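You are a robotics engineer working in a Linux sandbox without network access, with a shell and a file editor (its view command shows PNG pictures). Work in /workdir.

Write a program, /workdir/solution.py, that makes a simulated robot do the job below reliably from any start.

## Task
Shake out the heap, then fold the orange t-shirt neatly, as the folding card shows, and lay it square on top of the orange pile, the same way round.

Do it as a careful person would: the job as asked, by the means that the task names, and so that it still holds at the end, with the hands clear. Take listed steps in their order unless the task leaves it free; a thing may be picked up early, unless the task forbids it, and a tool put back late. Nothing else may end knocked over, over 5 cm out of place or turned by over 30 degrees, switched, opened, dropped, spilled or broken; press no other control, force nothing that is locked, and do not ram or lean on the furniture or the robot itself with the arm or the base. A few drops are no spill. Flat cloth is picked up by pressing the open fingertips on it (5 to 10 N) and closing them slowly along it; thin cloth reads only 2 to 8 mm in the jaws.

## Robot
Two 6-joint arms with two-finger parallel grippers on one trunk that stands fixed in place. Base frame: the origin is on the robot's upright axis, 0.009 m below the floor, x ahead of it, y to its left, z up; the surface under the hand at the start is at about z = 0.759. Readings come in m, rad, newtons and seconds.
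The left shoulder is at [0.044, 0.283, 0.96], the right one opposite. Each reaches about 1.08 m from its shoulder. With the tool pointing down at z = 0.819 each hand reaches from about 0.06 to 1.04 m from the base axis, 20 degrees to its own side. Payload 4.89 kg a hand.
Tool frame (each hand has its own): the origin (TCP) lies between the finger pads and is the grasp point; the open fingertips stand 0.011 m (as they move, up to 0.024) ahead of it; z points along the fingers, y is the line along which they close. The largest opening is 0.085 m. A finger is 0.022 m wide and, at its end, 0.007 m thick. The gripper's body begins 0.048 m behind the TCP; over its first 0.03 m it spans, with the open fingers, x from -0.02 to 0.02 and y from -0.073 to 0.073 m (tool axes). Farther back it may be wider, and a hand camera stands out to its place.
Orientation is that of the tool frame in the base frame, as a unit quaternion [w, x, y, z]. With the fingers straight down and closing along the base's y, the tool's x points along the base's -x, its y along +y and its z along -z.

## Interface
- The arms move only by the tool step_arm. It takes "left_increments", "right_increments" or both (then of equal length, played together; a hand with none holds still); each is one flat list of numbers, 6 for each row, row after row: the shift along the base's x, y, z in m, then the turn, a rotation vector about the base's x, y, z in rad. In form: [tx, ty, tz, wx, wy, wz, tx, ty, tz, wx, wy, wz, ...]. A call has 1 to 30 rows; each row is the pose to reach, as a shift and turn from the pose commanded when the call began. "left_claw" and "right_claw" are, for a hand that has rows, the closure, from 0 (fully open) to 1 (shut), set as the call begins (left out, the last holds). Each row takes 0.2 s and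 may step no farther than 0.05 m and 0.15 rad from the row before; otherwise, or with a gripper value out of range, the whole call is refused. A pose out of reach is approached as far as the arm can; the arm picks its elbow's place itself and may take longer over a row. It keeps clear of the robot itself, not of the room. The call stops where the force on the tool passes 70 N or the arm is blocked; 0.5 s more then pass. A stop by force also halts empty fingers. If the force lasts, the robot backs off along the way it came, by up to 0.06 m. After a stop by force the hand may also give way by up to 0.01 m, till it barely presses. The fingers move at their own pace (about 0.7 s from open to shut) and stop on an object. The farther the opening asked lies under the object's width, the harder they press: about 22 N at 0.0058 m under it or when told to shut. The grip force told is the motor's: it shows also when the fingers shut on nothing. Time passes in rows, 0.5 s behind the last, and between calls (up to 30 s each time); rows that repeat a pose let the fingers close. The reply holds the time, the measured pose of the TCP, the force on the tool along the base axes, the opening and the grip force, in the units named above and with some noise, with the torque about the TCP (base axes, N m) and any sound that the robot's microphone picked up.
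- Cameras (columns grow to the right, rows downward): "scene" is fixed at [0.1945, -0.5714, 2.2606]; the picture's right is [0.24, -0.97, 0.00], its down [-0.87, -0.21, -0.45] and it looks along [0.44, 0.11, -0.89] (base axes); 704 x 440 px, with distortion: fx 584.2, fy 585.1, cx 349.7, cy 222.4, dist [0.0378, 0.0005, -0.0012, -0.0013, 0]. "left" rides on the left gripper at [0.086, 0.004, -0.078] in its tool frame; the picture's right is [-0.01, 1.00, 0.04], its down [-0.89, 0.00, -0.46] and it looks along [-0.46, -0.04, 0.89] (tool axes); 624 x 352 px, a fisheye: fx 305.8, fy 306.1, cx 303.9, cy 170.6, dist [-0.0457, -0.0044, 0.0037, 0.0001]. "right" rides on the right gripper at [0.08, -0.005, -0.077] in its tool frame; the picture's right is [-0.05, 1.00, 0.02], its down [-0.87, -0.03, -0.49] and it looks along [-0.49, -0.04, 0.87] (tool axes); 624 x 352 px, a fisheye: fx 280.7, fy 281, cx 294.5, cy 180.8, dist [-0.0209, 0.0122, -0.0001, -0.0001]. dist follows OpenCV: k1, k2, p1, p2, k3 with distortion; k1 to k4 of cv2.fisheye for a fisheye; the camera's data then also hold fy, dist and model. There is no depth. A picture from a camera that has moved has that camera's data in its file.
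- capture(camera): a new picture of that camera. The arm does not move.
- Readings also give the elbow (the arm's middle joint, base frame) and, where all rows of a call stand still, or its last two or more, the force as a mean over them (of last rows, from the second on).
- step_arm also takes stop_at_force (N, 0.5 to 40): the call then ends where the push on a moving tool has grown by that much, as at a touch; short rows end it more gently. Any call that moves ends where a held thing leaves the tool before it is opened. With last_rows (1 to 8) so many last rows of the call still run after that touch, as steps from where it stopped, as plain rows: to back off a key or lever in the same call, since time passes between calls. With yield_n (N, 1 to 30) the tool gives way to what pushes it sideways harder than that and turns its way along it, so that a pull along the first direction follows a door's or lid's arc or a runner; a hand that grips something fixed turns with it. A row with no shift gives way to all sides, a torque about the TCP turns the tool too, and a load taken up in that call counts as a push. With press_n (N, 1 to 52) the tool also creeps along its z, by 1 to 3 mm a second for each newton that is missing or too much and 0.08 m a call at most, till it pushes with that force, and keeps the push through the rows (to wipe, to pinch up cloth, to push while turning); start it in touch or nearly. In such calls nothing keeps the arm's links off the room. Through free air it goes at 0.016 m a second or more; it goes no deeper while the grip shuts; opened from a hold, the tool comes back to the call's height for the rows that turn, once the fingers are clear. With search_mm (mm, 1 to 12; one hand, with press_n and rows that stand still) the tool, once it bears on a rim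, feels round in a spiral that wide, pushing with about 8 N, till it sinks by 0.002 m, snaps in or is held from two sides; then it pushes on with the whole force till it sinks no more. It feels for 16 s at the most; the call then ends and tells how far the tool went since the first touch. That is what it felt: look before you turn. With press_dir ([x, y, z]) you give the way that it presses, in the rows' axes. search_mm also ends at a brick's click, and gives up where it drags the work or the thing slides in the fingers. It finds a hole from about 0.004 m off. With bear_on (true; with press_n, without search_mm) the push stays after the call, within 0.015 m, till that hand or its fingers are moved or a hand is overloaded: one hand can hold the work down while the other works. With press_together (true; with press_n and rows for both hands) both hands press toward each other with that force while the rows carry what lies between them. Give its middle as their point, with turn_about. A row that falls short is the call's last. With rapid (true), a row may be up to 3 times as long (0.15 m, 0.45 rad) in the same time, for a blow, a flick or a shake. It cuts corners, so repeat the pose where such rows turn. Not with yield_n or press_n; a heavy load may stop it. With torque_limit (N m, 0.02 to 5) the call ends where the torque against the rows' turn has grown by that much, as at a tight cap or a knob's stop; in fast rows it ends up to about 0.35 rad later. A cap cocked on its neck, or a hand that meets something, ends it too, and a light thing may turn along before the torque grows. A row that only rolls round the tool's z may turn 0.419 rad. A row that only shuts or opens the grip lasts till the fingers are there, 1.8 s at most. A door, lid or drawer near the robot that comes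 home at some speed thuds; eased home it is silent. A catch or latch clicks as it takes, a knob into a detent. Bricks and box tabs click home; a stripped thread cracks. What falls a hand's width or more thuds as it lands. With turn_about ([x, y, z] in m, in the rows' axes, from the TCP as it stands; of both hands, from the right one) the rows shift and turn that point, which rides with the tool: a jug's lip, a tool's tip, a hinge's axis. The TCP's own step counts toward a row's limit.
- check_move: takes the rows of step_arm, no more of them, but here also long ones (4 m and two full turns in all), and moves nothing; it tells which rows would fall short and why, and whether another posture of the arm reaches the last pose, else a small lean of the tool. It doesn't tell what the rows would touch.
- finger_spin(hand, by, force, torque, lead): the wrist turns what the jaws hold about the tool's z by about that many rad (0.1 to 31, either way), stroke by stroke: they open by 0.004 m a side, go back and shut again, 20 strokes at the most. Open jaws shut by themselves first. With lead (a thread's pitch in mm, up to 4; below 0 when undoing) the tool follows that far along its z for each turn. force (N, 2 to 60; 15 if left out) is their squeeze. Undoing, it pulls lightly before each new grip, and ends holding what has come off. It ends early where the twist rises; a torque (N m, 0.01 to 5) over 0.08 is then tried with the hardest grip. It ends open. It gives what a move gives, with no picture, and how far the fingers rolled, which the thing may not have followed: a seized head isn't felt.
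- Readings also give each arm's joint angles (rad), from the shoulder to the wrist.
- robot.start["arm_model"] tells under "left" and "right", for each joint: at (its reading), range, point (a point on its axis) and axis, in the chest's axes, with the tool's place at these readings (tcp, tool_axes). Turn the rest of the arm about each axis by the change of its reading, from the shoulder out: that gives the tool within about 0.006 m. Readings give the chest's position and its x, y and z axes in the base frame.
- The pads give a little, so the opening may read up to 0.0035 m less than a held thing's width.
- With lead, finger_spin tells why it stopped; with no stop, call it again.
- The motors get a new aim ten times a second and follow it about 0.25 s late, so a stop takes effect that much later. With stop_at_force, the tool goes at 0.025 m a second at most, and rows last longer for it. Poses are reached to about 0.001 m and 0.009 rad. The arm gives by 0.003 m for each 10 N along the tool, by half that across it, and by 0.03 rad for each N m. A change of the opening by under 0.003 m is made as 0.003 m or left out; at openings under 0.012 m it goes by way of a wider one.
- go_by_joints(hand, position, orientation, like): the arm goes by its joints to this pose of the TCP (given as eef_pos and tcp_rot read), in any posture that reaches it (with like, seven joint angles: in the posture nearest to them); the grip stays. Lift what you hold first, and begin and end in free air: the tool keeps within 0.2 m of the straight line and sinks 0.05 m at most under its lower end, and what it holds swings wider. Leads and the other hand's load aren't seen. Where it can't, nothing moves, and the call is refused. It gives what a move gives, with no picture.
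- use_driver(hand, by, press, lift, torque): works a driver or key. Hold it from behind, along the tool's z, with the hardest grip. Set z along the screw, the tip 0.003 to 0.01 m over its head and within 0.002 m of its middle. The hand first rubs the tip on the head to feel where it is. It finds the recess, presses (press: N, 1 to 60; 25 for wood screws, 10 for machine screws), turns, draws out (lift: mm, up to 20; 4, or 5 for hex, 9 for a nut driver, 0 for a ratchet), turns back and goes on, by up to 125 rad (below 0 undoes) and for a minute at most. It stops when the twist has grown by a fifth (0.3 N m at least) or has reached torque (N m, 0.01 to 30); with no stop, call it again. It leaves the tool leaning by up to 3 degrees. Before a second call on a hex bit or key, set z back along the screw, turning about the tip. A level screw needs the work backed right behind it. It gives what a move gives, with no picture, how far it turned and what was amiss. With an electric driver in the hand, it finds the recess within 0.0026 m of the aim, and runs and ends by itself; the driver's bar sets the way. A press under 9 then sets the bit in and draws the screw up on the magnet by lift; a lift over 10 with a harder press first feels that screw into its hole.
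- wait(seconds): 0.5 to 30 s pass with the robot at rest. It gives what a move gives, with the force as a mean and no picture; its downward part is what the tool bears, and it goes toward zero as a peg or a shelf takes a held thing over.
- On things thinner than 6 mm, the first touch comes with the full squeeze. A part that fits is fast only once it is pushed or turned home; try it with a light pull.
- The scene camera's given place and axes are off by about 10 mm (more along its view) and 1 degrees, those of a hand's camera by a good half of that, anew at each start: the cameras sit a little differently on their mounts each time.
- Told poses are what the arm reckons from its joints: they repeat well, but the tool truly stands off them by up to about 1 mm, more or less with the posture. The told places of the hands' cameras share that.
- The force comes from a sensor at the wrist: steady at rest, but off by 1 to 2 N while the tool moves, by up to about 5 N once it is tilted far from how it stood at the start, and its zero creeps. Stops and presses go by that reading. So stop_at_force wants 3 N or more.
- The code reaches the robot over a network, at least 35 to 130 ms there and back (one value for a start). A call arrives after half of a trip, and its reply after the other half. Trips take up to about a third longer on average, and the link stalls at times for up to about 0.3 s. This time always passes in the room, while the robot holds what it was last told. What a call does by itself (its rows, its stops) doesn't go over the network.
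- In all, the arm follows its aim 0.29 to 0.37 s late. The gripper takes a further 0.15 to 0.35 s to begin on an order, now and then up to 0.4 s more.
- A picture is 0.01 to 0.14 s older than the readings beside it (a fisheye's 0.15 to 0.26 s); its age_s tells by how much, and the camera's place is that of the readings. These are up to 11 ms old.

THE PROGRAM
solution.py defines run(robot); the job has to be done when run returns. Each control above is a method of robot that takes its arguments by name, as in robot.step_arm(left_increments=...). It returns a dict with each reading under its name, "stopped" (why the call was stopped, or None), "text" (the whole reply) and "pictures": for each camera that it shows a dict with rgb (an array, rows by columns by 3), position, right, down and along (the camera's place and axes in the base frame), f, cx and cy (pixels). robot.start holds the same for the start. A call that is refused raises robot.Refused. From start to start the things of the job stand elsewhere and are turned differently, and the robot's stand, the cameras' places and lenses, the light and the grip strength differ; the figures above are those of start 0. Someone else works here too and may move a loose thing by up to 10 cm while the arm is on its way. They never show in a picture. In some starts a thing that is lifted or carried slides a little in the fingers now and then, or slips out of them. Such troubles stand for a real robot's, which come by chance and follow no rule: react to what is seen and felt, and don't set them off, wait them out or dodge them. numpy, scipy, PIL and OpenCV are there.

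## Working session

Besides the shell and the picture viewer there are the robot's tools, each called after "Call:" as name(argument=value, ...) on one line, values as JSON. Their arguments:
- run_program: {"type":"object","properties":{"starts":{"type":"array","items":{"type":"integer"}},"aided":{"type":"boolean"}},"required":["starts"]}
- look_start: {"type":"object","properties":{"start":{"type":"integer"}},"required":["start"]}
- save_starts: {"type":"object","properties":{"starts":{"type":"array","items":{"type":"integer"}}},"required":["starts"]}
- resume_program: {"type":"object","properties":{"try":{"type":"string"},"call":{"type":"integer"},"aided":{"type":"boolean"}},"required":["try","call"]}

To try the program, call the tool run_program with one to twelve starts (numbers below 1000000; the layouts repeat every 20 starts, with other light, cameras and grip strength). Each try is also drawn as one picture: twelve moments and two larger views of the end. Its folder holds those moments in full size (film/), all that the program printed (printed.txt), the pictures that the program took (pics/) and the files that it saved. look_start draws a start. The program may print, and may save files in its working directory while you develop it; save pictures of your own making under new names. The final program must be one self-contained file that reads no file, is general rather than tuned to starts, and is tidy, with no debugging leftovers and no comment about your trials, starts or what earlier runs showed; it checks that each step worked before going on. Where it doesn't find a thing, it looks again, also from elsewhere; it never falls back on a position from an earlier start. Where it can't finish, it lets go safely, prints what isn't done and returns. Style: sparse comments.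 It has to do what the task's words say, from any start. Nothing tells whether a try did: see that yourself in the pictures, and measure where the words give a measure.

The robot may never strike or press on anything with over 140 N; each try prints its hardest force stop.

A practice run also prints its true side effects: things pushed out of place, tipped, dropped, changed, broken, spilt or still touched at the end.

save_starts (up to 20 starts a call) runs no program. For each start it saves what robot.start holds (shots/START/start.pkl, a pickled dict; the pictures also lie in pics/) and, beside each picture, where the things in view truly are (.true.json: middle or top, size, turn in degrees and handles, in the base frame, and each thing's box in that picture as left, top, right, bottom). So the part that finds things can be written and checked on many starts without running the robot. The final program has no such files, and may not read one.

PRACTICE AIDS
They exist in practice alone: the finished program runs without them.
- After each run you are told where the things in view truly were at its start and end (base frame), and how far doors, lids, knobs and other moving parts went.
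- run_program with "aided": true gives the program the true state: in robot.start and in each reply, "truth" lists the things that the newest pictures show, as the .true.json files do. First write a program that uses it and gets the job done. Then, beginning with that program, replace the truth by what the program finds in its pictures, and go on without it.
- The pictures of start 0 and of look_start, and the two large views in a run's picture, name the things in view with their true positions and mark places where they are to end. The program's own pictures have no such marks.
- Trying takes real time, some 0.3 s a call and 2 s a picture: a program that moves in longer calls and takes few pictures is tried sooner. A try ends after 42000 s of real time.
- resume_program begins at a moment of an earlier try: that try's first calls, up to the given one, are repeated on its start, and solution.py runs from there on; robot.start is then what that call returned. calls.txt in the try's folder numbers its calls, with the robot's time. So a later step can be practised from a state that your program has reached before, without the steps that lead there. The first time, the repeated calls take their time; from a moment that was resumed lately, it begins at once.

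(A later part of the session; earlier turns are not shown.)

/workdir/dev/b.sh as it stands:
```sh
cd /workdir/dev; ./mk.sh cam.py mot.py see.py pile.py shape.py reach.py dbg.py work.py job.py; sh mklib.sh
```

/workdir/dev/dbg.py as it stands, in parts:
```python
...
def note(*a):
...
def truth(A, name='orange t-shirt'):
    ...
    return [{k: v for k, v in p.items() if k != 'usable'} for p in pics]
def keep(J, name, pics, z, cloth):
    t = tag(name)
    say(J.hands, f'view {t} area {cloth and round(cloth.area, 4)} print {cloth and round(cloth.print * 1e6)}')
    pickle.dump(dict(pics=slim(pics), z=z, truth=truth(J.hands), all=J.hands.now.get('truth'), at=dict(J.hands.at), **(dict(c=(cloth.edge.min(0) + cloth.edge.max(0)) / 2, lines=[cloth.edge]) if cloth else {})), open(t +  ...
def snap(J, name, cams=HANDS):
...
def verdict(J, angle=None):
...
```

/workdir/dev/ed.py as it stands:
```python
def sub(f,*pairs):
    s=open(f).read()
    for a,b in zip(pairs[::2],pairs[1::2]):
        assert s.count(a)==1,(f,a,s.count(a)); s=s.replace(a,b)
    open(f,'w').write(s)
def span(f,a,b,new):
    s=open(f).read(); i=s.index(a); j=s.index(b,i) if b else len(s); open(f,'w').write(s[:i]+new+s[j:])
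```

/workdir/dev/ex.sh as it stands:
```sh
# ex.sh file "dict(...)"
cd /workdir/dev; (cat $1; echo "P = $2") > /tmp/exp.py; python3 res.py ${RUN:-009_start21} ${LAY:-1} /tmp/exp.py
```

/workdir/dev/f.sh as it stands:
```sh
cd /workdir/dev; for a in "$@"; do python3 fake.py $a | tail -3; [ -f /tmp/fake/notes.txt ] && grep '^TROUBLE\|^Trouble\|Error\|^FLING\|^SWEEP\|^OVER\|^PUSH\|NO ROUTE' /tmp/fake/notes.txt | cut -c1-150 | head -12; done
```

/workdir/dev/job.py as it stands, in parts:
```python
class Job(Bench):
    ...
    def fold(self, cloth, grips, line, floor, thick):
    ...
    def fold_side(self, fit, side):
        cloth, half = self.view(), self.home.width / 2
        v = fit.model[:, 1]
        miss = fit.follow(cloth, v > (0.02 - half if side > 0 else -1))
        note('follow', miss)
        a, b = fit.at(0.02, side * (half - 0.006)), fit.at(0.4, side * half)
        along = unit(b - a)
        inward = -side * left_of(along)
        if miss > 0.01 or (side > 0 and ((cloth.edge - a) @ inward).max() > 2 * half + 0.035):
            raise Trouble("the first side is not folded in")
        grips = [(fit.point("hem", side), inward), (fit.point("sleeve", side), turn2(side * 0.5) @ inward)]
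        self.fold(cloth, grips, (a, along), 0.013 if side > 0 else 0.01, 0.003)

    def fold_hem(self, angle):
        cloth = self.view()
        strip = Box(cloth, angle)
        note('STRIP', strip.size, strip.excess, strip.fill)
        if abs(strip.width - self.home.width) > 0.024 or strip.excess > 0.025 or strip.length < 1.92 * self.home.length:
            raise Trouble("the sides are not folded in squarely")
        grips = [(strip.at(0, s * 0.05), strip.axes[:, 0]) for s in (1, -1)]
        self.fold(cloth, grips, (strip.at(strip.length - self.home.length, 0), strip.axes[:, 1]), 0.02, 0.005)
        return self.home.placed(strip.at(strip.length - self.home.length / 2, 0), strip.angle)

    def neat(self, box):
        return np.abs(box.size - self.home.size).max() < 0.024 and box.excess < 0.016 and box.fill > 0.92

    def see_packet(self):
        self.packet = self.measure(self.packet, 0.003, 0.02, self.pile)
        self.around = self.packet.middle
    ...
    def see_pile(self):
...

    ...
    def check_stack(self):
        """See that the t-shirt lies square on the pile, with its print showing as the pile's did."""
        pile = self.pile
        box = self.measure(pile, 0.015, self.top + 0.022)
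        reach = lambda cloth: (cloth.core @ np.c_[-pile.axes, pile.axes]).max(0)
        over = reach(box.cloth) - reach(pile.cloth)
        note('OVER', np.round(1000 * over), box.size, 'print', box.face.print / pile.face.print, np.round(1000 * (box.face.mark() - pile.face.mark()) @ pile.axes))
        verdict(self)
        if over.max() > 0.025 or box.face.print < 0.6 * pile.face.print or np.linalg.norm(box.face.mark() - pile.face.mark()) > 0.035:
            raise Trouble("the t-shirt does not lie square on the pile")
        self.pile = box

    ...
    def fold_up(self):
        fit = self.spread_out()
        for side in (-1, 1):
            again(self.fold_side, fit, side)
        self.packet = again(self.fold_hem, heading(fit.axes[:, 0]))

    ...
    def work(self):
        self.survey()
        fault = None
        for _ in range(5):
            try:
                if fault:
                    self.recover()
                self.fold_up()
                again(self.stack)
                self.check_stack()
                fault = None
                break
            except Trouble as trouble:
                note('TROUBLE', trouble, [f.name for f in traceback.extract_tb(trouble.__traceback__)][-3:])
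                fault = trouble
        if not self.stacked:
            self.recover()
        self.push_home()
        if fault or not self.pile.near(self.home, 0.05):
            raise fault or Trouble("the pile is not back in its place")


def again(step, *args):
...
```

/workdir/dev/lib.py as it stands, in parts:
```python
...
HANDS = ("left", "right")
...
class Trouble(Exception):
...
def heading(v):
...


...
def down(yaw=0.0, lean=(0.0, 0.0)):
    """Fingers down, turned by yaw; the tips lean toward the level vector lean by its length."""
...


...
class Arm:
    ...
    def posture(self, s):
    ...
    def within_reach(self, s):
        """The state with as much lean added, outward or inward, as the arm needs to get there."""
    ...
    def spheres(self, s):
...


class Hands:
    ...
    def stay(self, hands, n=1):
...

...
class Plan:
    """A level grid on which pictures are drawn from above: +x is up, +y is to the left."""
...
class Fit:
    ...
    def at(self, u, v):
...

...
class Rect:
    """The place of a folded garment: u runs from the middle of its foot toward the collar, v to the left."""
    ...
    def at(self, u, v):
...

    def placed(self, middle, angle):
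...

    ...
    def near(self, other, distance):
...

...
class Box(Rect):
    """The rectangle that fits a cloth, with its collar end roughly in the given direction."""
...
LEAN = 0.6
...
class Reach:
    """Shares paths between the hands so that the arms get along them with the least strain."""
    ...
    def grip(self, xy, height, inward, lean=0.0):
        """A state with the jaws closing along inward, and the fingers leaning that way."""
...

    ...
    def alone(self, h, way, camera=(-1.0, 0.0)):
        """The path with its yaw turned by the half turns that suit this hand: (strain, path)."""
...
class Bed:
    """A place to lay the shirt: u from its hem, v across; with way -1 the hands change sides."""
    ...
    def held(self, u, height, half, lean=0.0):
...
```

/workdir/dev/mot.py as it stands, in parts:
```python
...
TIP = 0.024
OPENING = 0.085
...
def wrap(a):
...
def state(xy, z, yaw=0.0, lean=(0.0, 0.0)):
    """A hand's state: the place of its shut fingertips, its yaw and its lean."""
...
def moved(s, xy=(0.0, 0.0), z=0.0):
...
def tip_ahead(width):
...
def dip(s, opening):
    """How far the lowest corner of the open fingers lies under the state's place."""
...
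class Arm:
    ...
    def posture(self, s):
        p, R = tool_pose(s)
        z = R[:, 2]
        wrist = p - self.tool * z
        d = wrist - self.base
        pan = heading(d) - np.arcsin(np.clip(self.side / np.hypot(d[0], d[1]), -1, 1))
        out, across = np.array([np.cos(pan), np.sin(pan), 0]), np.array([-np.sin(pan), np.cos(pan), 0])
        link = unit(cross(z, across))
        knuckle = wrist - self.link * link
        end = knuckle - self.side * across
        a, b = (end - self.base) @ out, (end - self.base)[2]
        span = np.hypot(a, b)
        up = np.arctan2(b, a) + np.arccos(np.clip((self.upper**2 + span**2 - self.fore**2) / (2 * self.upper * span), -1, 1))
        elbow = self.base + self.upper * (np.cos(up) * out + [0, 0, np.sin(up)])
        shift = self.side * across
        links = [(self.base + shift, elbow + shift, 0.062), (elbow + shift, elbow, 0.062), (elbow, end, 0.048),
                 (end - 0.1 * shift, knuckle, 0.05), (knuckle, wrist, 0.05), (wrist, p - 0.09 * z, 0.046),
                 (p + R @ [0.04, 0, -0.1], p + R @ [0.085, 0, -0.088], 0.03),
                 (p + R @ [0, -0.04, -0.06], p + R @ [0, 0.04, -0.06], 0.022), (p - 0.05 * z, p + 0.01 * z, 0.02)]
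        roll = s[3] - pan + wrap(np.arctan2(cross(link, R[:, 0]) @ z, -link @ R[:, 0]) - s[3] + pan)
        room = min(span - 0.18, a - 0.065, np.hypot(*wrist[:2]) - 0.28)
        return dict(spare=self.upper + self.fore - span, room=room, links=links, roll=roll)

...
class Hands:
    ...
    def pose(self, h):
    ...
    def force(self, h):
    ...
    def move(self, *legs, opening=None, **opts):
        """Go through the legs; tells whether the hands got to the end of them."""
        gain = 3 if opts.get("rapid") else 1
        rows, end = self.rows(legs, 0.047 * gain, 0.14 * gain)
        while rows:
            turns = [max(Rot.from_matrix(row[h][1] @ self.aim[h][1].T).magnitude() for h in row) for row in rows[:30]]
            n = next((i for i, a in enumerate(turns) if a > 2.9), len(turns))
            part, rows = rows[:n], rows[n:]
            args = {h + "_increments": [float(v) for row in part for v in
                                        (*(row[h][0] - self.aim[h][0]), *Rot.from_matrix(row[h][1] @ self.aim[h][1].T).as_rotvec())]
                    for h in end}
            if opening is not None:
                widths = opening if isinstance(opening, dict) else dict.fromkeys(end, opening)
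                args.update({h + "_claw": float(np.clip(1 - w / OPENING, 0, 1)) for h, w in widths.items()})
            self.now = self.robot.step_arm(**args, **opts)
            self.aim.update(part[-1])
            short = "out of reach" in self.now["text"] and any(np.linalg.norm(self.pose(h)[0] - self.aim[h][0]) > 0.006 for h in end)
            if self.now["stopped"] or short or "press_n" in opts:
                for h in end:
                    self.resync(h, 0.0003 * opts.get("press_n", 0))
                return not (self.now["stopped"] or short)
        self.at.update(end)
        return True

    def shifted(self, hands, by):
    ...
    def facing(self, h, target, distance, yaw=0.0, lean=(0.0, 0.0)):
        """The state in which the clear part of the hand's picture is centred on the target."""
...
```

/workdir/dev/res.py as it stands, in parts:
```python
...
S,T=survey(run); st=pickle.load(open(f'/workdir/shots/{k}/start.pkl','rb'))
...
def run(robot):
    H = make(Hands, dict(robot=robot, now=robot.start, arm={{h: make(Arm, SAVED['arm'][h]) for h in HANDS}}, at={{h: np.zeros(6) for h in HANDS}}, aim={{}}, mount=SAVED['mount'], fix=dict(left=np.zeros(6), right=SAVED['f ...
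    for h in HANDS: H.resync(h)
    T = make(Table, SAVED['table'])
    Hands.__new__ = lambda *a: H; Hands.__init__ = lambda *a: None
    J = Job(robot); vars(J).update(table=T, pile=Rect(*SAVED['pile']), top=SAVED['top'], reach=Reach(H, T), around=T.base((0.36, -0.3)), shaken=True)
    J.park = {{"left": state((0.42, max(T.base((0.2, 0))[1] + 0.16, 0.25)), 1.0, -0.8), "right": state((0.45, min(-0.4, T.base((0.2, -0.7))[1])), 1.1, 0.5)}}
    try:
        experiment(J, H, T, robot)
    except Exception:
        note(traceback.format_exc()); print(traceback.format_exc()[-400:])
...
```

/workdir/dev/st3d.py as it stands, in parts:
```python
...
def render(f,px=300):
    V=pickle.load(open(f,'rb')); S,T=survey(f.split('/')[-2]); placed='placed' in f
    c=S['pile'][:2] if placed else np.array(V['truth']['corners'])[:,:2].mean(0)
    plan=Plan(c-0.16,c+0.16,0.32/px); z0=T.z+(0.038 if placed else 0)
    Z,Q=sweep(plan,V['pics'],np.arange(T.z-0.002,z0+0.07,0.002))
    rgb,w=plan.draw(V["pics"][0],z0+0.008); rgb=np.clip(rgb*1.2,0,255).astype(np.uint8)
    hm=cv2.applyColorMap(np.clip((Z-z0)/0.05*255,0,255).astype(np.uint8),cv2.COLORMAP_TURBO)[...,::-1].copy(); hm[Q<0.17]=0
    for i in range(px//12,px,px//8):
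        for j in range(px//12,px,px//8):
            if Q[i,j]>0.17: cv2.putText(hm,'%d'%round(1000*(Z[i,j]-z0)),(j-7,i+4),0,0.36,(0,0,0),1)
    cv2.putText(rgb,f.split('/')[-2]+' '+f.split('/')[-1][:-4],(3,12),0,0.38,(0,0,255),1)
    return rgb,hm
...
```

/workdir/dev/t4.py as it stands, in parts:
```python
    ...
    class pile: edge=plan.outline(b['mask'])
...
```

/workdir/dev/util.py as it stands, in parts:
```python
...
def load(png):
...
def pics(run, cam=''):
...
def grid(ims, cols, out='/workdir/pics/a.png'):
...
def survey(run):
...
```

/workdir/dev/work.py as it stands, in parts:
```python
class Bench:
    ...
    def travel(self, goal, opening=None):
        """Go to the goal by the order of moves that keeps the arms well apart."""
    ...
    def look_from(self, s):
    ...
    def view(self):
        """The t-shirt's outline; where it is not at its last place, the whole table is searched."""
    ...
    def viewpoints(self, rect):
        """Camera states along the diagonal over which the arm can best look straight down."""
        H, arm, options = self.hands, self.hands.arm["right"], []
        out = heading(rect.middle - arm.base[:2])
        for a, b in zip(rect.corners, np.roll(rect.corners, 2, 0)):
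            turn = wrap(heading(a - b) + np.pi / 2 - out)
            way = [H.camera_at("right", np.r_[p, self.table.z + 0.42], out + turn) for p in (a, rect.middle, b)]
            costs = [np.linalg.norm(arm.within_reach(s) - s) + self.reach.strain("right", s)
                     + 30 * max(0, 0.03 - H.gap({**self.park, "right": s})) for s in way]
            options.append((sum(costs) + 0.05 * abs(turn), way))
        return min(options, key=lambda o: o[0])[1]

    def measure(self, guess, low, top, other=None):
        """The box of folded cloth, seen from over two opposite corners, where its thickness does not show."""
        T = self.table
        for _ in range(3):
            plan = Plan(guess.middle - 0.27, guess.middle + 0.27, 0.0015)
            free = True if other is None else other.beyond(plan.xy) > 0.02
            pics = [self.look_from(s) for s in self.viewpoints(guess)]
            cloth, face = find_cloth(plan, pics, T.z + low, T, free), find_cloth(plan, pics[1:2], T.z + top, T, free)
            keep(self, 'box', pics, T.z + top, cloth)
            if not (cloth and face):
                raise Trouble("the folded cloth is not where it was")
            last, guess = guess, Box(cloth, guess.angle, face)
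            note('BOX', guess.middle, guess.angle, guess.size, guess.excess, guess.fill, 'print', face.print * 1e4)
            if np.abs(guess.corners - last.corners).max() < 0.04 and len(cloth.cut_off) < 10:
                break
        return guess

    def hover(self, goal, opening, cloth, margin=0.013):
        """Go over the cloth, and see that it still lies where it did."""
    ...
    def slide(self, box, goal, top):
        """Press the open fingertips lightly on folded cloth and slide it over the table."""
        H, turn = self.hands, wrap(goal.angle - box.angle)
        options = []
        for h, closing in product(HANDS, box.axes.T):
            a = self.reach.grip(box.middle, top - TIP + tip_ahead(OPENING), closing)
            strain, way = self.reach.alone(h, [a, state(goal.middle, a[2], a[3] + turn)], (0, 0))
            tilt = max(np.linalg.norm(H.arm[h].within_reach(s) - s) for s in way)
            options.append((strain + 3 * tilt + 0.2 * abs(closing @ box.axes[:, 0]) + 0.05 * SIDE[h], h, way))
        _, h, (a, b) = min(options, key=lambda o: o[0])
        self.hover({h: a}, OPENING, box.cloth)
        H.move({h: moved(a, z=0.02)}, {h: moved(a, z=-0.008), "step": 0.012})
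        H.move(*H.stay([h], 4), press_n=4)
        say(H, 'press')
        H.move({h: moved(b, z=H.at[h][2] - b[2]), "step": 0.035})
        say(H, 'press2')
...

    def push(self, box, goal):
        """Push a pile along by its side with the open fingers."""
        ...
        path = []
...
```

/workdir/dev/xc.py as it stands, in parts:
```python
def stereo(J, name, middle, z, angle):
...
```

```bash
cd /workdir/dev && cat t13.py && cat > t16.py <<'E'
from util import *
from lib import *
np.set_printoptions(precision=3,suppress=True)
class Rb: pass
r=Rb(); r.start=pickle.load(open('/workdir/shots/19/start.pkl','rb')); H=Hands(r); S,T=survey('021_start79'); R=Reach(H,T)
bed=Bed(R,np.array([0.349,-0.181]),0.5585,1)
for half in (0.245,0.156):
  for k in ((0,0),(1,0),(0,1),(1,1)):
    st=dict(zip(HANDS,bed.held(0.02,0.015,half,LEAN)))
    st['left'][3]+=k[0]*np.pi; st['right'][3]+=k[1]*np.pi
    (a,ra),(b,rb)=(H.arm[h].spheres(H.arm[h].within_reach(st[h])) for h in HANDS)
    d=np.linalg.norm(a[:,None]-b,axis=-1)-ra[:,None]-rb; i,j=np.unravel_index(d.argmin(),d.shape)
    print(half,k,round(d.min(),3),i//9,j//9,a[i],b[j],H.arm['left'].within_reach(st['left']),H.arm['left'].posture(H.arm['left'].within_reach(st['left']))['room'])
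for l in H.arm['left'].posture(H.arm['left'].within_reach(st['left']))['links']: print(l)
for l in H.arm['right'].posture(H.arm['right'].within_reach(st['right']))['links'][:3]: print(l)
E
python3 t16.py; grep -h 'out of reach' ../runs/0[12]*/notes.txt | grep -v '^Trace' | sed 's/real.*sim//' | cut -c1-330 | awk '!s[$2 $3 $5 $6]++' | tail -20
```

```text
from util import *
from lib import *
import re,sys
np.set_printoptions(precision=3,suppress=True,linewidth=200)
class Rb: pass
seen={}
for d in sorted(glob.glob('/workdir/runs/*/survey.pkl')): seen[int(d.split('start')[1].split('/')[0])%20]=d.split('/')[-2]
for k,run in sorted(seen.items()):
    S,T=survey(run); r=Rb(); r.start=pickle.load(open(f'/workdir/shots/{k}/start.pkl','rb')); H=Hands(r); R=Reach(H,T)
    b=choose_bed(R,int(sys.argv[1]),Rect(S['pile'][:2],0,0.22,0.2))
    room=(T.depth-T.own([b.at(0,v) for v in (-.155,.155)])[:,0].max())/(b.axes[:,0]@T.axes[:,0])
    tr=[t for f in glob.glob(f'/workdir/shots/{k}/pics/*.true.json') for t in json.load(open(f))['things'] if 'switch' in t['name']]
    print(k,run,'cost %.2f'%b.cost,b.origin,'turn %.2f'%wrap(heading(b.axes[:,0])-T.angle),'T %.2f'%T.angle,T.corner,'own',T.own(b.origin),'depth %.3f room %.3f'%(T.depth,room), T.own(tr[0].get('centre',tr[0].get('middle'))) if tr else '')
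0.245 (0, 0) 0.034 4 0 [ 0.198 -0.189  0.907] [ 0.132 -0.307  0.96 ] [ 0.236  0.037  0.772 -1.012  0.162  1.071] 1.0658894097403948e-05
0.245 (1, 0) 0.034 4 0 [ 0.198 -0.189  0.907] [ 0.132 -0.307  0.96 ] [0.236 0.037 0.772 2.129 0.162 1.071] 1.0658894097403948e-05
0.245 (0, 1) 0.034 4 0 [ 0.198 -0.189  0.907] [ 0.132 -0.307  0.96 ] [ 0.236  0.037  0.772 -1.012  0.162  1.071] 1.0658894097403948e-05
0.245 (1, 1) 0.034 4 0 [ 0.198 -0.189  0.907] [ 0.132 -0.307  0.96 ] [0.236 0.037 0.772 2.129 0.162 1.071] 1.0658894097403948e-05
0.156 (0, 0) 0.027 4 0 [ 0.2   -0.196  0.968] [ 0.099 -0.292  0.96 ] [ 0.283 -0.038  0.772 -1.012  0.345  0.653] 3.076760243142518e-05
0.156 (1, 0) 0.027 4 0 [ 0.2   -0.196  0.968] [ 0.099 -0.292  0.96 ] [ 0.283 -0.038  0.772  2.129  0.345  0.653] 3.076760243142518e-05
0.156 (0, 1) 0.027 4 0 [ 0.2   -0.196  0.968] [ 0.099 -0.292  0.96 ] [ 0.283 -0.038  0.772 -1.012  0.345  0.653] 3.076760243142518e-05
0.156 (1, 1) 0.027 4 0 [ 0.2   -0.196  0.968] [ 0.099 -0.292  0.96 ] [ 0.283 -0.038  0.772  2.129  0.345  0.653] 3.076760243142518e-05
(array([-0.061,  0.363,  0.96 ]), array([0.047, 0.13 , 1.298]), 0.062)
(array([0.047, 0.13 , 1.298]), array([0.169, 0.187, 1.298]), 0.062)
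(array([0.169, 0.187, 1.298]), array([ 0.284, -0.06 ,  1.017]), 0.048)
(array([ 0.296, -0.055,  1.017]), array([ 0.162, -0.117,  1.017]), 0.05)
(array([ 0.162, -0.117,  1.017]), array([ 0.2  , -0.196,  0.968]), 0.05)
(array([ 0.2  , -0.196,  0.968]), array([ 0.247, -0.106,  0.856]), 0.046)
(array([ 0.268, -0.141,  0.85 ]), array([ 0.298, -0.167,  0.826]), 0.03)
(array([ 0.287, -0.075,  0.857]), array([ 0.227, -0.101,  0.81 ]), 0.022)
(array([ 0.26 , -0.082,  0.826]), array([ 0.279, -0.046,  0.782]), 0.02)
(array([ 0.099, -0.292,  0.96 ]), array([ 0.196, -0.321,  1.373]), 0.062)
(array([ 0.196, -0.321,  1.373]), array([ 0.157, -0.45 ,  1.373]), 0.062)
(array([ 0.157, -0.45 ,  1.373]), array([ 0.23 , -0.472,  0.988]), 0.048)
== released  272.5 L [0.419 0.395 1.001] 0.03 [-0.1 -1.2 -0.3] R [ 0.309 -0.511  0.904] 0.0281 [-0.8 -0.2 -0.7] ['right hand out of reach, approached as far as the arm can: row 9 (row 9: joint 6 at its end (1 is at the shoulder); short by 0.008 m and 0.07 rad)', 'stops so far: 1, the hardest at 85 N']
== released  270.6 L [0.419 0.398 0.998] 0.0304 [ 0.7 -0.7 -0.8] R [ 0.302 -0.512  0.839] 0.0277 [-0.3  0.3  0.5] ["right hand out of reach, approached as far as the arm can: row 7 (row 7: the arm would meet the robot's body; short by 0.009 m and 0.035 rad)"]
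== released  279.6 L [ 0.535 -0.338  1.067] 0.0398 [ 2.9  0.3 -0.4] R [ 0.317 -0.512  0.878] 0.0238 [-0.8  0.1  0.3] ["right hand out of reach, approached as far as the arm can: row 7 (row 7: the arm would meet the robot's body; short by 0.007 m and 0.122 rad)"]
== released  291.1 L [ 0.428 -0.265  0.82 ] 0.0218 [-1.8 -0.8 -0.2] R [ 0.485 -0.356  0.82 ] 0.0222 [-0.6  1.2  0.7] ['left hand out of reach, approached as far as the arm can: row 4 (row 4: the arm would meet the other arm; short by 0.004 m and 0.0 rad)']
== released  98.6 L [ 0.338 -0.084  0.886] 0.03 [-0.2 -0.2 -0.5] R [ 0.306 -0.523  0.876] 0.0305 [ 0.5 -0.3  0.7] ['left hand out of reach, approached as far as the arm can: row 3 (row 3: the arm would meet the other arm; short by 0.013 m and 0.017 rad)', 'right hand out of reach, approached as far as the arm can: row 3 (row 3: 
== CARRY FAILED  275.1 L [0.31  0.188 0.785] 0.0032 [ 0.8 -0.3  0.8] R [ 0.354 -0.057  0.784] 0.0024 [ 0.   0.9 -0.2] ['left hand out of reach, approached as far as the arm can: row 24 (row 24: the arm would meet the other arm; short by 0.005 m and 0.07 rad)', 'right hand out of reach, approached as far as the arm can: row 24 (r
== view v04_view area 0.0319 print 0  63.2 L [0.419 0.547 1.   ] 0.0848 [0.1 0.6 0. ] R [0.857 0.319 1.134] 0.0848 [4.3 0.1 0.1] ['right hand out of reach, approached as far as the arm can: row 7 (row 7: joint 3 at its end (1 is at the shoulder); short by 0.005 m and 0.017 rad)']
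== CARRY FAILED  80.9 L [0.24  0.039 0.785] 0.0025 [ 0.3  1.3 -0.2] R [ 0.495 -0.378  0.775] 0.002 [-0.7  0.1  1.1] ['left hand out of reach, approached as far as the arm can: row 23 (row 23: the arm would meet the other arm; short by 0.007 m and 0.07 rad)']
== CARRY FAILED  113.8 L [ 0.288 -0.035  0.782] 0.0013 [ 0.7  1.5 -0.1] R [ 0.447 -0.303  0.771] 0.002 [-0.9  0.5  0.1] ['left hand out of reach, approached as far as the arm can: row 9 (row 9: the arm would meet the other arm; short by 0.008 m and 0.035 rad)']
```

```bash
cd /workdir/dev && python3 - <<'E'
from ed import *
sub('mot.py',
'''        links = [(self.base + shift, elbow + shift, 0.062), (elbow + shift, elbow, 0.062), (elbow, end, 0.048),
                 (end - 0.1 * shift, knuckle, 0.05), (knuckle, wrist, 0.05), (wrist, p - 0.09 * z, 0.046),
''','''        links = [(self.base, self.base + 1.1 * shift, 0.08), (self.base + shift, elbow + shift, 0.062),
                 (elbow + shift, elbow, 0.062), (elbow, end, 0.048), (end - 0.1 * shift, knuckle, 0.05),
                 (knuckle, wrist, 0.05), (wrist, p - 0.09 * z, 0.046),
''',
'''            short = "out of reach" in self.now["text"] and any(np.linalg.norm(self.pose(h)[0] - self.aim[h][0]) > 0.006 for h in end)
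            if self.now["stopped"] or short or "press_n" in opts:
''','''            short = ("out of reach" in self.now["text"]) * max(np.linalg.norm(self.pose(h)[0] - self.aim[h][0]) for h in end)
            if self.now["stopped"] or short > 0.006 or "press_n" in opts:
''',
'''return not (self.now["stopped"] or short)''','''return not (self.now["stopped"] or rows or short > 0.025)''')
sub('res.py',"    J.park =","    J.home = J.pile\n    J.park =")
sub('st3d.py',"plan=Plan(c-0.16,c+0.16,0.32/px)","r=0.25 if 'strip' in f else 0.16; c=V.get('mid',c); plan=Plan(c-r,c+r,2*r/px)")
sub('dbg.py',"def keep(J, name, pics, z, cloth):","def keep(J, name, pics, z, cloth, **more):","at=dict(J.hands.at),","at=dict(J.hands.at), **more,")
open('dbg.py','a').write('''def stereo(J, name, middle, height, far=0.3):
    H = J.hands; pics = []; z = J.table.z + height
    for d in np.array(((-0.06, 0), (0, -0.07), (0.06, 0), (0, 0.07))):
        pics.append(J.look_from(moved(H.facing("right", np.r_[middle, z], far, 0, [-0.25, 0] - 3 * d), d)))
    keep(J, name, pics, z, None, mid=middle)
    t = truth(H)
    if t: note('HIGH', name, round(1000 * (t['top_z'] - J.table.z)), round(1000 * (t['centre'][2] - J.table.z)))
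''')
E
sh b.sh; python3 t16.py | sed -n '1p;5p' | cut -c1-90; python3 t13.py 1 | cut -c1-150
cat > y2.py <<'E'

def pat(J, points, closing, height, clear):
    H = J.hands
    way = J.reach.alone("right", [J.reach.grip(p, height, closing) for p in points], (0, 0))[1]
    way = [moved(s, z=dip(H.arm["right"].within_reach(s), OPENING)) for s in way]
    J.travel({"left": J.park["left"], "right": moved(way[0], z=0.12)}, OPENING)
    for s in way:
        H.move({"right": moved(s, z=clear)}, {"right": s, "step": 0.025}, {"right": s})
        note('pat', H.force("right"))
        H.move({"right": moved(s, z=clear)})
    H.move(H.shifted(["right"], (0, 0, 0.1)))

def experiment(J, H, T, robot):
    J.around = np.array([0.55, -0.31])
    cloth = J.view(); strip = Box(cloth, -0.07)
    stereo(J, 'strip0', strip.middle, 0.01, 0.36)
    pat(J, [strip.at(u, s * (strip.width / 2 - 0.008)) for s in (1,) for u in (0.18, 0.22, 0.3, 0.33, 0.36)], strip.axes[:, 0], -0.001, 0.055)
    stereo(J, 'strip1', strip.middle, 0.01, 0.36)
    J.packet = strip
    J.see_pile()
    box = J.pile; goal = box.placed(np.array([0.42, -0.56]), 0.1); h = "right"
    a = J.reach.grip(box.middle, J.top - TIP + tip_ahead(OPENING), box.axes[:, 1])
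    a, b = J.reach.alone(h, [a, state(goal.middle, a[2], a[3] + wrap(goal.angle - box.angle))], (0, 0))[1]
    J.hover({h: a}, OPENING, box.cloth)
    note('free', H.force(h))
    H.move({h: moved(a, z=0.02)}, {h: moved(a, z=-0.008), "step": 0.012})
    for k in range(8):
        note('depth', round(1000 * (H.pose(h)[0][2] - tip_ahead(OPENING) - T.z)), H.force(h))
        if H.force(h)[2] > 6: break
        H.move(*[H.shifted([h], (0, 0, -0.003))] * 2)
    b[2] = H.at[h][2]
    H.move({h: b, "step": 0.035})
    note('slid', H.force(h))
    H.move(H.shifted([h], (0, 0, 0.12)))
    J.pile = goal; J.see_pile()
    note([(t['centre'], t['top_z']) for t in H.now['truth'] if t['name'].startswith('folded o')])
    stereo(J, 'pile', J.pile.middle, 0.035)
E
RUN=021_start74 LAY=14 sh ex.sh y2.py "{}"
```

```text
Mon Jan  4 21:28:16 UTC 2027
0.245 (0, 0) 0.003 5 0 [ 0.198 -0.189  0.907] [ 0.139 -0.296  0.96 ] [ 0.236  0.037  0.772
0.156 (0, 0) -0.002 5 0 [ 0.2   -0.196  0.968] [ 0.103 -0.279  0.96 ] [ 0.283 -0.038  0.77
0 020_start40 cost 0.44 [ 0.388 -0.139] turn 0.00 T 0.09 [0.234 0.129] own [ 0.13 -0.28] depth 0.788 room 0.658 
1 020_start41 cost 0.46 [0.347 0.038] turn -0.35 T -0.02 [0.208 0.248] own [ 0.143 -0.208] depth 0.812 room 0.656 
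2 021_start82 cost 0.67 [ 0.342 -0.196] turn 0.00 T 0.00 [0.212 0.084] own [ 0.13 -0.28] depth 0.800 room 0.670 
3 020_start43 cost 0.48 [ 0.366 -0.121] turn 0.00 T 0.09 [0.212 0.147] own [ 0.13 -0.28] depth 0.792 room 0.662 
4 020_start44 cost 0.36 [ 0.34  -0.052] turn 0.17 T -0.03 [0.22  0.349] own [ 0.133 -0.396] depth 0.800 room 0.650 
5 018_start25 cost 0.43 [ 0.351 -0.032] turn -0.35 T 0.00 [0.208 0.176] own [ 0.143 -0.208] depth 0.804 room 0.647 [ 0.783 -0.219]
6 021_start66 cost 0.44 [ 0.379 -0.04 ] turn -0.35 T 0.00 [0.236 0.168] own [ 0.143 -0.208] depth 0.792 room 0.635 
7 021_start67 cost 0.74 [ 0.358 -0.218] turn 0.00 T -0.02 [0.273 0.063] own [ 0.09 -0.28] depth 0.808 room 0.718 
8 019_start28 cost 0.38 [ 0.337 -0.02 ] turn 0.17 T 0.00 [0.204 0.376] own [ 0.133 -0.396] depth 0.800 room 0.650 
9 021_start69 cost 0.43 [ 0.373 -0.026] turn 0.00 T 0.07 [0.184 0.241] own [ 0.17 -0.28] depth 0.800 room 0.630 
10 021_start70 cost 0.61 [ 0.34  -0.156] turn 0.00 T -0.07 [0.23  0.132] own [ 0.13 -0.28] depth 0.788 room 0.658 
11 021_start71 cost 0.51 [ 0.396 -0.133] turn 0.00 T -0.05 [0.28  0.154] own [ 0.13 -0.28] depth 0.800 room 0.670 
12 021_start72 cost 0.53 [0.333 0.098] turn 0.00 T 0.05 [0.189 0.37 ] own [ 0.13 -0.28] depth 0.792 room 0.662 
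13 020_start53 cost 0.32 [ 0.393 -0.011] turn -0.17 T -0.07 [0.278 0.241] own [ 0.133 -0.244] depth 0.792 room 0.642 
14 021_start74 cost 1.51 [ 0.338 -0.294] turn -0.17 T 0.10 [ 0.184 -0.105] own [ 0.133 -0.204] depth 0.804 room 0.654 
15 021_start75 cost 0.36 [0.367 0.004] turn 0.17 T 0.12 [0.192 0.342] own [ 0.133 -0.356] depth 0.784 room 0.634 
16 021_start76 cost 0.41 [ 0.364 -0.027] turn 0.17 T 0.07 [0.203 0.359] own [ 0.133 -0.396] depth 0.800 room 0.650 
17 019_start37 cost 0.53 [ 0.358 -0.134] turn 0.00 T -0.10 [0.298 0.154] own [ 0.09 -0.28] depth 0.800 room 0.710 
18 021_start78 cost 0.96 [ 0.334 -0.296] turn 0.00 T 0.00 [ 0.284 -0.016] own [ 0.05 -0.28] depth 0.812 room 0.762 
19 021_start79 cost 0.40 [0.366 0.037] turn -0.35 T 0.03 [0.216 0.24 ] own [ 0.143 -0.208] depth 0.800 room 0.643 
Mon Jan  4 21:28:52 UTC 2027
```

Call:
resume_program(try="021_start74", call=108, aided=true)

```text
start 74: the program ran to its end; ended at 278 s after 63 calls; force stops 0; side effects: club pile was pushed out of place; picture: runs/022_start74/film.png
truly, at the start (base frame, m): orange t-shirt middle [0.783, -0.22, 0.779], its own corners (two of the hem, then the upper outer ends) [[0.861, -0.23, 0.749], [0.789, -0.225, 0.749], [0.751, -0.115, 0.749], [0.823, -0.306, 0.749]], the middle of its top edge [0.704, -0.184, 0.753], 20% lying open
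truly, at the end (base frame, m): orange t-shirt middle [0.559, -0.318, 0.755], its own corners (two of the hem, then the upper outer ends) [[0.333, -0.316, 0.763], [0.346, -0.275, 0.764], [0.654, -0.366, 0.761], [0.676, -0.271, 0.758]], the middle of its top edge [0.757, -0.342, 0.749], 52% lying open; folded orange t-shirt middle [0.423, -0.573, 0.775]; folded orange t-shirt middle [0.424, -0.578, 0.756]
truly, parts that move: light switch rocker turns from -7 (shut) to 7 (open) degrees: 7 at the start, 7 to 7 on the way, 7 at the end; door lever turns from 0 (shut) to 40 (open) degrees: -0 at the start, -0 to -0 on the way, -0 at the end
```

```bash
cd /workdir/dev && d=$(ls -d ../runs/022*); cp ../runs/021_start74/survey.pkl $d/; grep -v '^     own\|^== view' $d/notes.txt | cut -c1-200; python3 - <<'E'
from st3d import *
grid([im for f in sorted(glob.glob('/workdir/runs/022*/v*_strip*.pkl')+glob.glob('/workdir/runs/022*/v*_pile.pkl')) for im in render(f,440)],4)
E
```

```text
HIGH strip0 38 8
pat [-0.6 -0.4 13.7]
pat [-0.8 -0.6 13. ]
pat [-1.5  0.1 13. ]
pat [-0.6 -0.5 13.1]
pat [-1.3  0.2 10.6]
HIGH strip1 31 7
BOX [ 0.508 -0.821] 0.6463479642672639 [0.214 0.178] 0.0074497148524943265 0.9934287144577083 print 42.075
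HOVER v05_hover 0.0
free [ 0.1 -0.1  0.1]
depth 30 [-0.1  0.3  1.1]
depth 27 [ 0.1 -0.1  1.6]
depth 24 [ 0.3 -0.4  1.8]
depth 22 [0.2 0.  2.3]
depth 19 [0.1 0.3 3.3]
depth 17 [-0.3  0.7  5.1]
depth 15 [-0.1  0.5  7. ]
slid [ 0.9 -3.9  7.7]
BOX [ 0.421 -0.574] 0.12431806920137495 [0.213 0.175] 0.006705518681026248 0.9967963573679374 print 37.935
[([0.423, -0.573, 0.775], 0.789), ([0.424, -0.578, 0.756], 0.768)]
HIGH pile 31 7
```

View /workdir/pics/a.png

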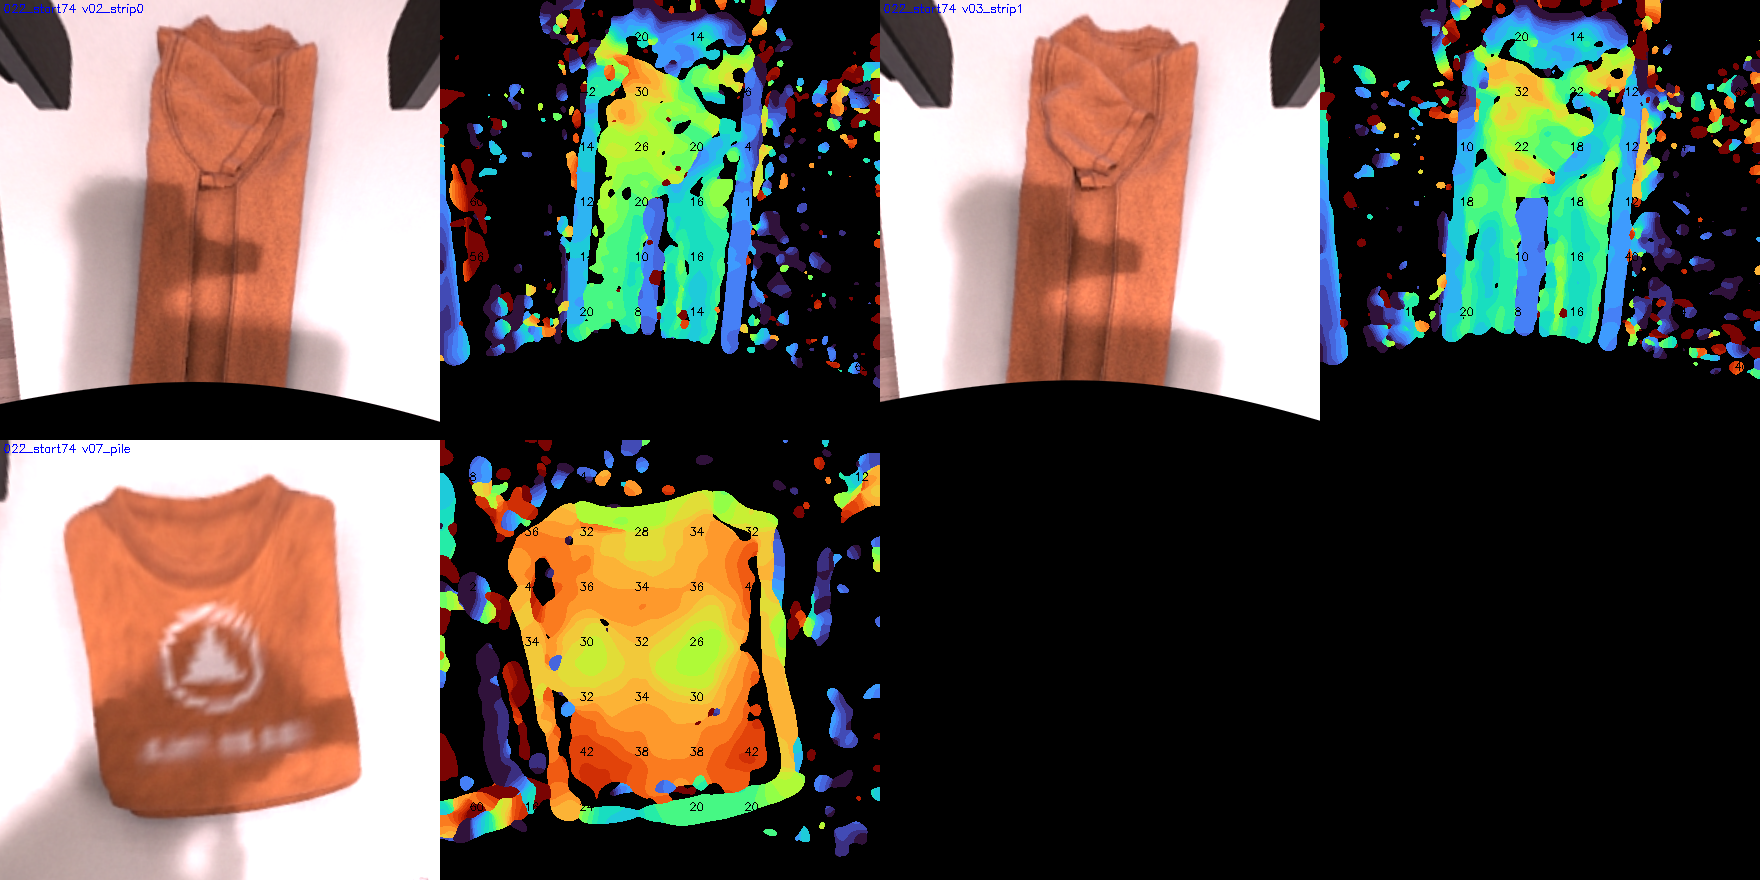

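```bash
cd /workdir/dev && python3 - <<'E'
from ed import *
sub('work.py',
'''        """Camera states along the diagonal over which the arm can best look straight down."""
''','''        """Camera states over the middle and the ends of each diagonal along which the arm can look down."""
''',
'''            options.append((sum(costs) + 0.05 * abs(turn), way))
        return min(options, key=lambda o: o[0])[1]
''','''            options.append((sum(costs) + 0.05 * abs(turn), way))
        best, other = sorted((min(options[k::2], key=lambda o: o[0]) for k in (0, 1)), key=lambda o: o[0])
        return best[1] + (other[1][::2] if other[0] < 0.3 else [])
''',
'''seen from over two opposite corners, where''','''seen from over its corners, where''',
'''        """Press the open fingertips lightly on folded cloth and slide it over the table."""''',
'''        """Press the open fingertips into folded cloth, so that its layers stay together, and slide it."""''',
'''{h: moved(a, z=-0.008), "step": 0.012})
        H.move(*H.stay([h], 4), press_n=4)''','''{h: moved(a, z=0.006 - 0.65 * top), "step": 0.012})
        H.move(*H.stay([h], 6), press_n=5)''',
'''    def push(self, box, goal):''','''    def pat(self, box, places, height):
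        """Pat folded cloth down to the height with the open fingertips."""
        H, R = self.hands, self.reach
        way = R.alone("right", [R.grip(box.at(*place), height, box.axes[:, 0]) for place in places], (0, 0))[1]
        way = [moved(s, z=dip(H.arm["right"].within_reach(s), OPENING)) for s in way]
        self.hover({"right": way[0]}, OPENING, box.cloth)
        H.move(*({"right": moved(s, z=z), "step": step} for s in way for z, step in
                 ((0.045, 0.045), (0.045, 0.045), (0, 0.023), (0, 0.023), (0.045, 0.045), (0.045, 0.045))))
        H.move(H.shifted(["right"], (0, 0, 0.08)))

    def push(self, box, goal):''')
sub('job.py',
'''    def fold_hem(self, angle):
        cloth = self.view()
        strip = Box(cloth, angle)
''','''    def see_strip(self, angle):
        strip = Box(self.view(), angle)
''',
'''            raise Trouble("the sides are not folded in squarely")
        grips =''','''            raise Trouble("the sides are not folded in squarely")
        return strip

    def crease(self, angle):
        strip = self.see_strip(angle)
        self.pat(strip, [(u, side * (strip.width / 2 - 0.008)) for side in (1, -1) for u in (0.07, 0.115, 0.25, 0.295, 0.34)[::side]], 0.001)

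    def fold_hem(self, angle):
        strip = self.see_strip(angle)
        grips =''',
"self.fold(cloth, grips, (strip.at(","self.fold(strip.cloth, grips, (strip.at(",
'''        self.packet = again(self.fold_hem''','''        again(self.crease, heading(fit.axes[:, 0]))
        self.packet = again(self.fold_hem''',
"fit.at(0.4, side * half)","fit.at(0.4, side * (half - 0.003))",
'''        if fault or not self.pile.near(self.home, 0.05):
            raise fault or Trouble("the pile is not back in its place")''',
'''        if fault or not self.pile.near(self.home, 0.05) or (self.pile.size - self.home.size).max() > 0.035:
            raise fault or Trouble("the pile does not stand square in its place")''',
"np.round(1000 * over), box.size,","np.round(1000 * over), box.size, box.excess,")
E
cat > y2.py <<'E'

def experiment(J, H, T, robot):
    J.around = np.array([0.55, -0.31])
    J.home = J.pile = Rect(np.array([0.508, -0.823]), 0.644, 0.214, 0.177)
    again(J.crease, -0.07)
    stereo(J, 'strip1', J.around, 0.01, 0.36)
    J.packet = again(J.fold_hem, -0.07)
    stereo(J, 'packet', J.packet.middle, 0.02)
    again(J.stack)
    J.check_stack()
    stereo(J, 'placed0', J.pile.middle, 0.06)
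    J.pat(J.pile, [(u, side * 0.055) for side in (1, -1) for u in (0.07, 0.125)[::side]], J.top + 0.008)
    stereo(J, 'placed1', J.pile.middle, 0.06)
    verdict(J)
E
sh b.sh; sh f.sh 0 14; RUN=021_start74 LAY=14 sh ex.sh y2.py "{}"
```

```text
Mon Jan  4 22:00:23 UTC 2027
Done: the t-shirt lies folded on the orange pile.
sim 349.79999999999984
SWEEP 1 0.5520000000000003 0.0
OVER [1. 0. 0. 6.] [0.193 0.164] 0.0010599079399928792 print 0.9005102040816327 [ 1. -0.]
PUSH [-83. 107.] 0.0 [0.193 0.164]
PUSH [2. 2.] -0.0 [0.192 0.164]
Done: the t-shirt lies folded on the orange pile.
sim 348.9999999999998
SWEEP 1 0.5348222181065456 0.0
OVER [1. 0. 3. 5.] [0.194 0.173] 0.0017928126421368814 print 0.8923076923076924 [ 1. -0.]
PUSH [-49. 219.] -0.4 [0.194 0.173]
PUSH [-1.  3.] -0.0 [0.194 0.173]
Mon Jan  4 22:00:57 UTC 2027
```

Call:
resume_program(try="021_start74", call=108, aided=true)

```text
start 74: the program ran to its end; ended at 424 s after 133 calls; force stops 0; side effects: club pile was pushed out of place; picture: runs/023_start74/film.png
truly, at the start (base frame, m): orange t-shirt middle [0.783, -0.22, 0.779], its own corners (two of the hem, then the upper outer ends) [[0.861, -0.23, 0.749], [0.789, -0.225, 0.749], [0.751, -0.115, 0.749], [0.823, -0.306, 0.749]], the middle of its top edge [0.704, -0.184, 0.753], 20% lying open
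truly, at the end (base frame, m): orange t-shirt middle [0.498, -0.351, 0.794], its own corners (two of the hem, then the upper outer ends) [[0.596, -0.338, 0.797], [0.575, -0.409, 0.799], [0.541, -0.33, 0.791], [0.521, -0.413, 0.799]], the middle of its top edge [0.612, -0.379, 0.79], 29% lying open; folded orange t-shirt middle [0.511, -0.356, 0.774]; folded orange t-shirt middle [0.51, -0.358, 0.756]
truly, parts that move: light switch rocker turns from -7 (shut) to 7 (open) degrees: 7 at the start, 7 to 7 on the way, 7 at the end; door lever turns from 0 (shut) to 40 (open) degrees: -0 at the start, -0 to -0 on the way, -0 at the end
```

```bash
cd /workdir/dev; d=$(ls -d ../runs/023*); cp ../runs/021_start74/survey.pkl $d/; grep -v '^     own\|^== view\|^HOVER' $d/notes.txt | cut -c1-200; python3 t11.py 023; python3 - <<'E'
from st3d import *
grid([im for f in sorted(f for n in ('strip','packet','placed') for f in glob.glob(f'/workdir/runs/023*/v*_{n}*.pkl')) for im in render(f,400)],4)
z=survey('021_start74')[1].z
for f in sorted(glob.glob('/workdir/runs/021_start74/v*box.pkl'))[3:]:
    t=pickle.load(open(f,'rb'))['truth']; print(f[-11:-8],t and (round(1000*(t['top_z']-z)),round(1000*(t['centre'][2]-z))),end=' ')
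E
```

```text
STRIP [0.436 0.176] 0.007277306725061763 1.0057104696583699
HIGH strip1 26 7
STRIP [0.434 0.183] 0.008942163891123114 1.0058614660921583
strain 0.6524977303458328
== press real 123 sim 247.8 L [ 0.36  -0.25   0.751] 0.0284 [-0.8  0.7  3.6] R [ 0.35  -0.346  0.753] 0.0288 [-0.8  0.2  3.8] 
== shut real 145 sim 249.4 L [ 0.361 -0.251  0.752] 0.0036 [1.7 0.  7.3] R [ 0.351 -0.345  0.753] 0.0036 [1.2 0.  6.7] 
== laid real 231 sim 255.4 L [ 0.749 -0.285  0.771] 0.0032 [0.9 0.5 0.4] R [ 0.741 -0.384  0.779] 0.0032 [-1.6 -3.4 -2.2] 
== released real 256 sim 258.1 L [ 0.794 -0.289  0.901] 0.0224 [ 0.6  0.6 -0.6] R [ 0.786 -0.389  0.909] 0.0224 [-1.1 -2.9 -1.7] 
HIGH packet 38 13
BOX [ 0.667 -0.329] -0.09938752539672412 [0.205 0.181] 0.005517827810574574 1.0111089472935617 print 0.0
PACKET [0.205 0.181] 0.005517827810574574 1.0111089472935617
BOX [ 0.507 -0.825] 0.6410541026272417 [0.21  0.175] 0.007890225822546717 0.9969465694932894 print 41.152499999999996
PLAN [ 0.511 -0.343] -0.2559999999999999 [ 0.728 -0.209] 3.839724354387525
== press real 343 sim 306.5 L [0.419 0.25  0.998] 0.0852 [ 0.  -0.2 -0.4] R [ 0.667 -0.33   0.748] 0.0852 [ 0.1 -0.2  3.6] 
== press2 real 404 sim 310.7 L [0.419 0.25  0.998] 0.0852 [-0.4 -0.1 -0.6] R [ 0.727 -0.21   0.747] 0.0852 [ 0.5 -0.6  3. ] 
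== press real 436 sim 322.9 L [0.419 0.25  0.998] 0.0852 [-0.2 -0.1  0. ] R [ 0.507 -0.825  0.754] 0.0852 [0.3 0.1 3.8] 
== press2 real 456 sim 326.6 L [0.419 0.25  0.998] 0.0852 [-0.1  0.3  0.1] R [ 0.511 -0.342  0.753] 0.0856 [ 0.  -2.4  3.8] 
BOX [ 0.726 -0.21 ] 3.962380012574466 [0.204 0.178] 0.005930941260869743 1.0017508408555469 print 0.0
PACKET [0.204 0.178] 0.005930941260869743 1.0017508408555469
BOX [ 0.508 -0.354] -0.23168065666612803 [0.213 0.172] 0.0058327245623126574 0.9936103130896785 print 38.43
strain 0.5420905037974879
== press real 530 sim 365.4 L [ 0.739 -0.105  0.751] 0.0404 [1.1 1.8 5.3] R [ 0.828 -0.187  0.753] 0.0408 [-0.6  0.   6.7] 
== shut real 558 sim 366.9 L [ 0.74  -0.106  0.755] 0.0068 [ 0.3 -1.4  8.4] R [ 0.829 -0.189  0.756] 0.0068 [-2.  -3.5  9.6] 
== hang real 640 sim 372.0 L [ 0.655 -0.325  1.039] 0.006 [ 0.4 -0.4 -0.6] R [ 0.628 -0.444  1.04 ] 0.0064 [0.4 0.8 0.5] 
== laid real 728 sim 375.6 L [ 0.44  -0.274  0.807] 0.006 [ 0.7 -0.6 -0.7] R [ 0.412 -0.393  0.801] 0.0064 [1.3 1.7 1.4] 
== released real 770 sim 379.1 L [ 0.397 -0.264  0.936] 0.022 [-0.1 -0.4 -0.5] R [ 0.369 -0.383  0.93 ] 0.0224 [0.6 2.5 0.8] 
BOX [ 0.505 -0.353] -0.24405397404078005 [0.223 0.192] 0.006941939872274835 0.9815520269084014 print 37.7325
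OVER [ 8. 11.  0. 14.] [0.223 0.192] 0.006941939872274835 print 0.9818501170960188 [-5.  3.]
VERDICT [-115, -84] [-108, 93] [86, -86] [76, 102] neck [102, -1] top 32 seen [-3, 1]
HIGH placed0 72 48
HIGH placed1 68 46
VERDICT [-114, -85] [-110, 91] [87, -82] [75, 103] neck [104, 2] top 28 seen [-7, 2]
023_start74 [('press', [-189, 2, -3]), ('shut', [-180, 3, -7]), ('hang', [17, 4, -195]), ('laid', [191, 3, -12])]
v15 (56, 15) v16 (56, 15) v19 (55, 13) v20 (55, 13) v21 (55, 13) v23 (70, 47) v24 (70, 47) v26 (70, 46) v28 (70, 47) 
```

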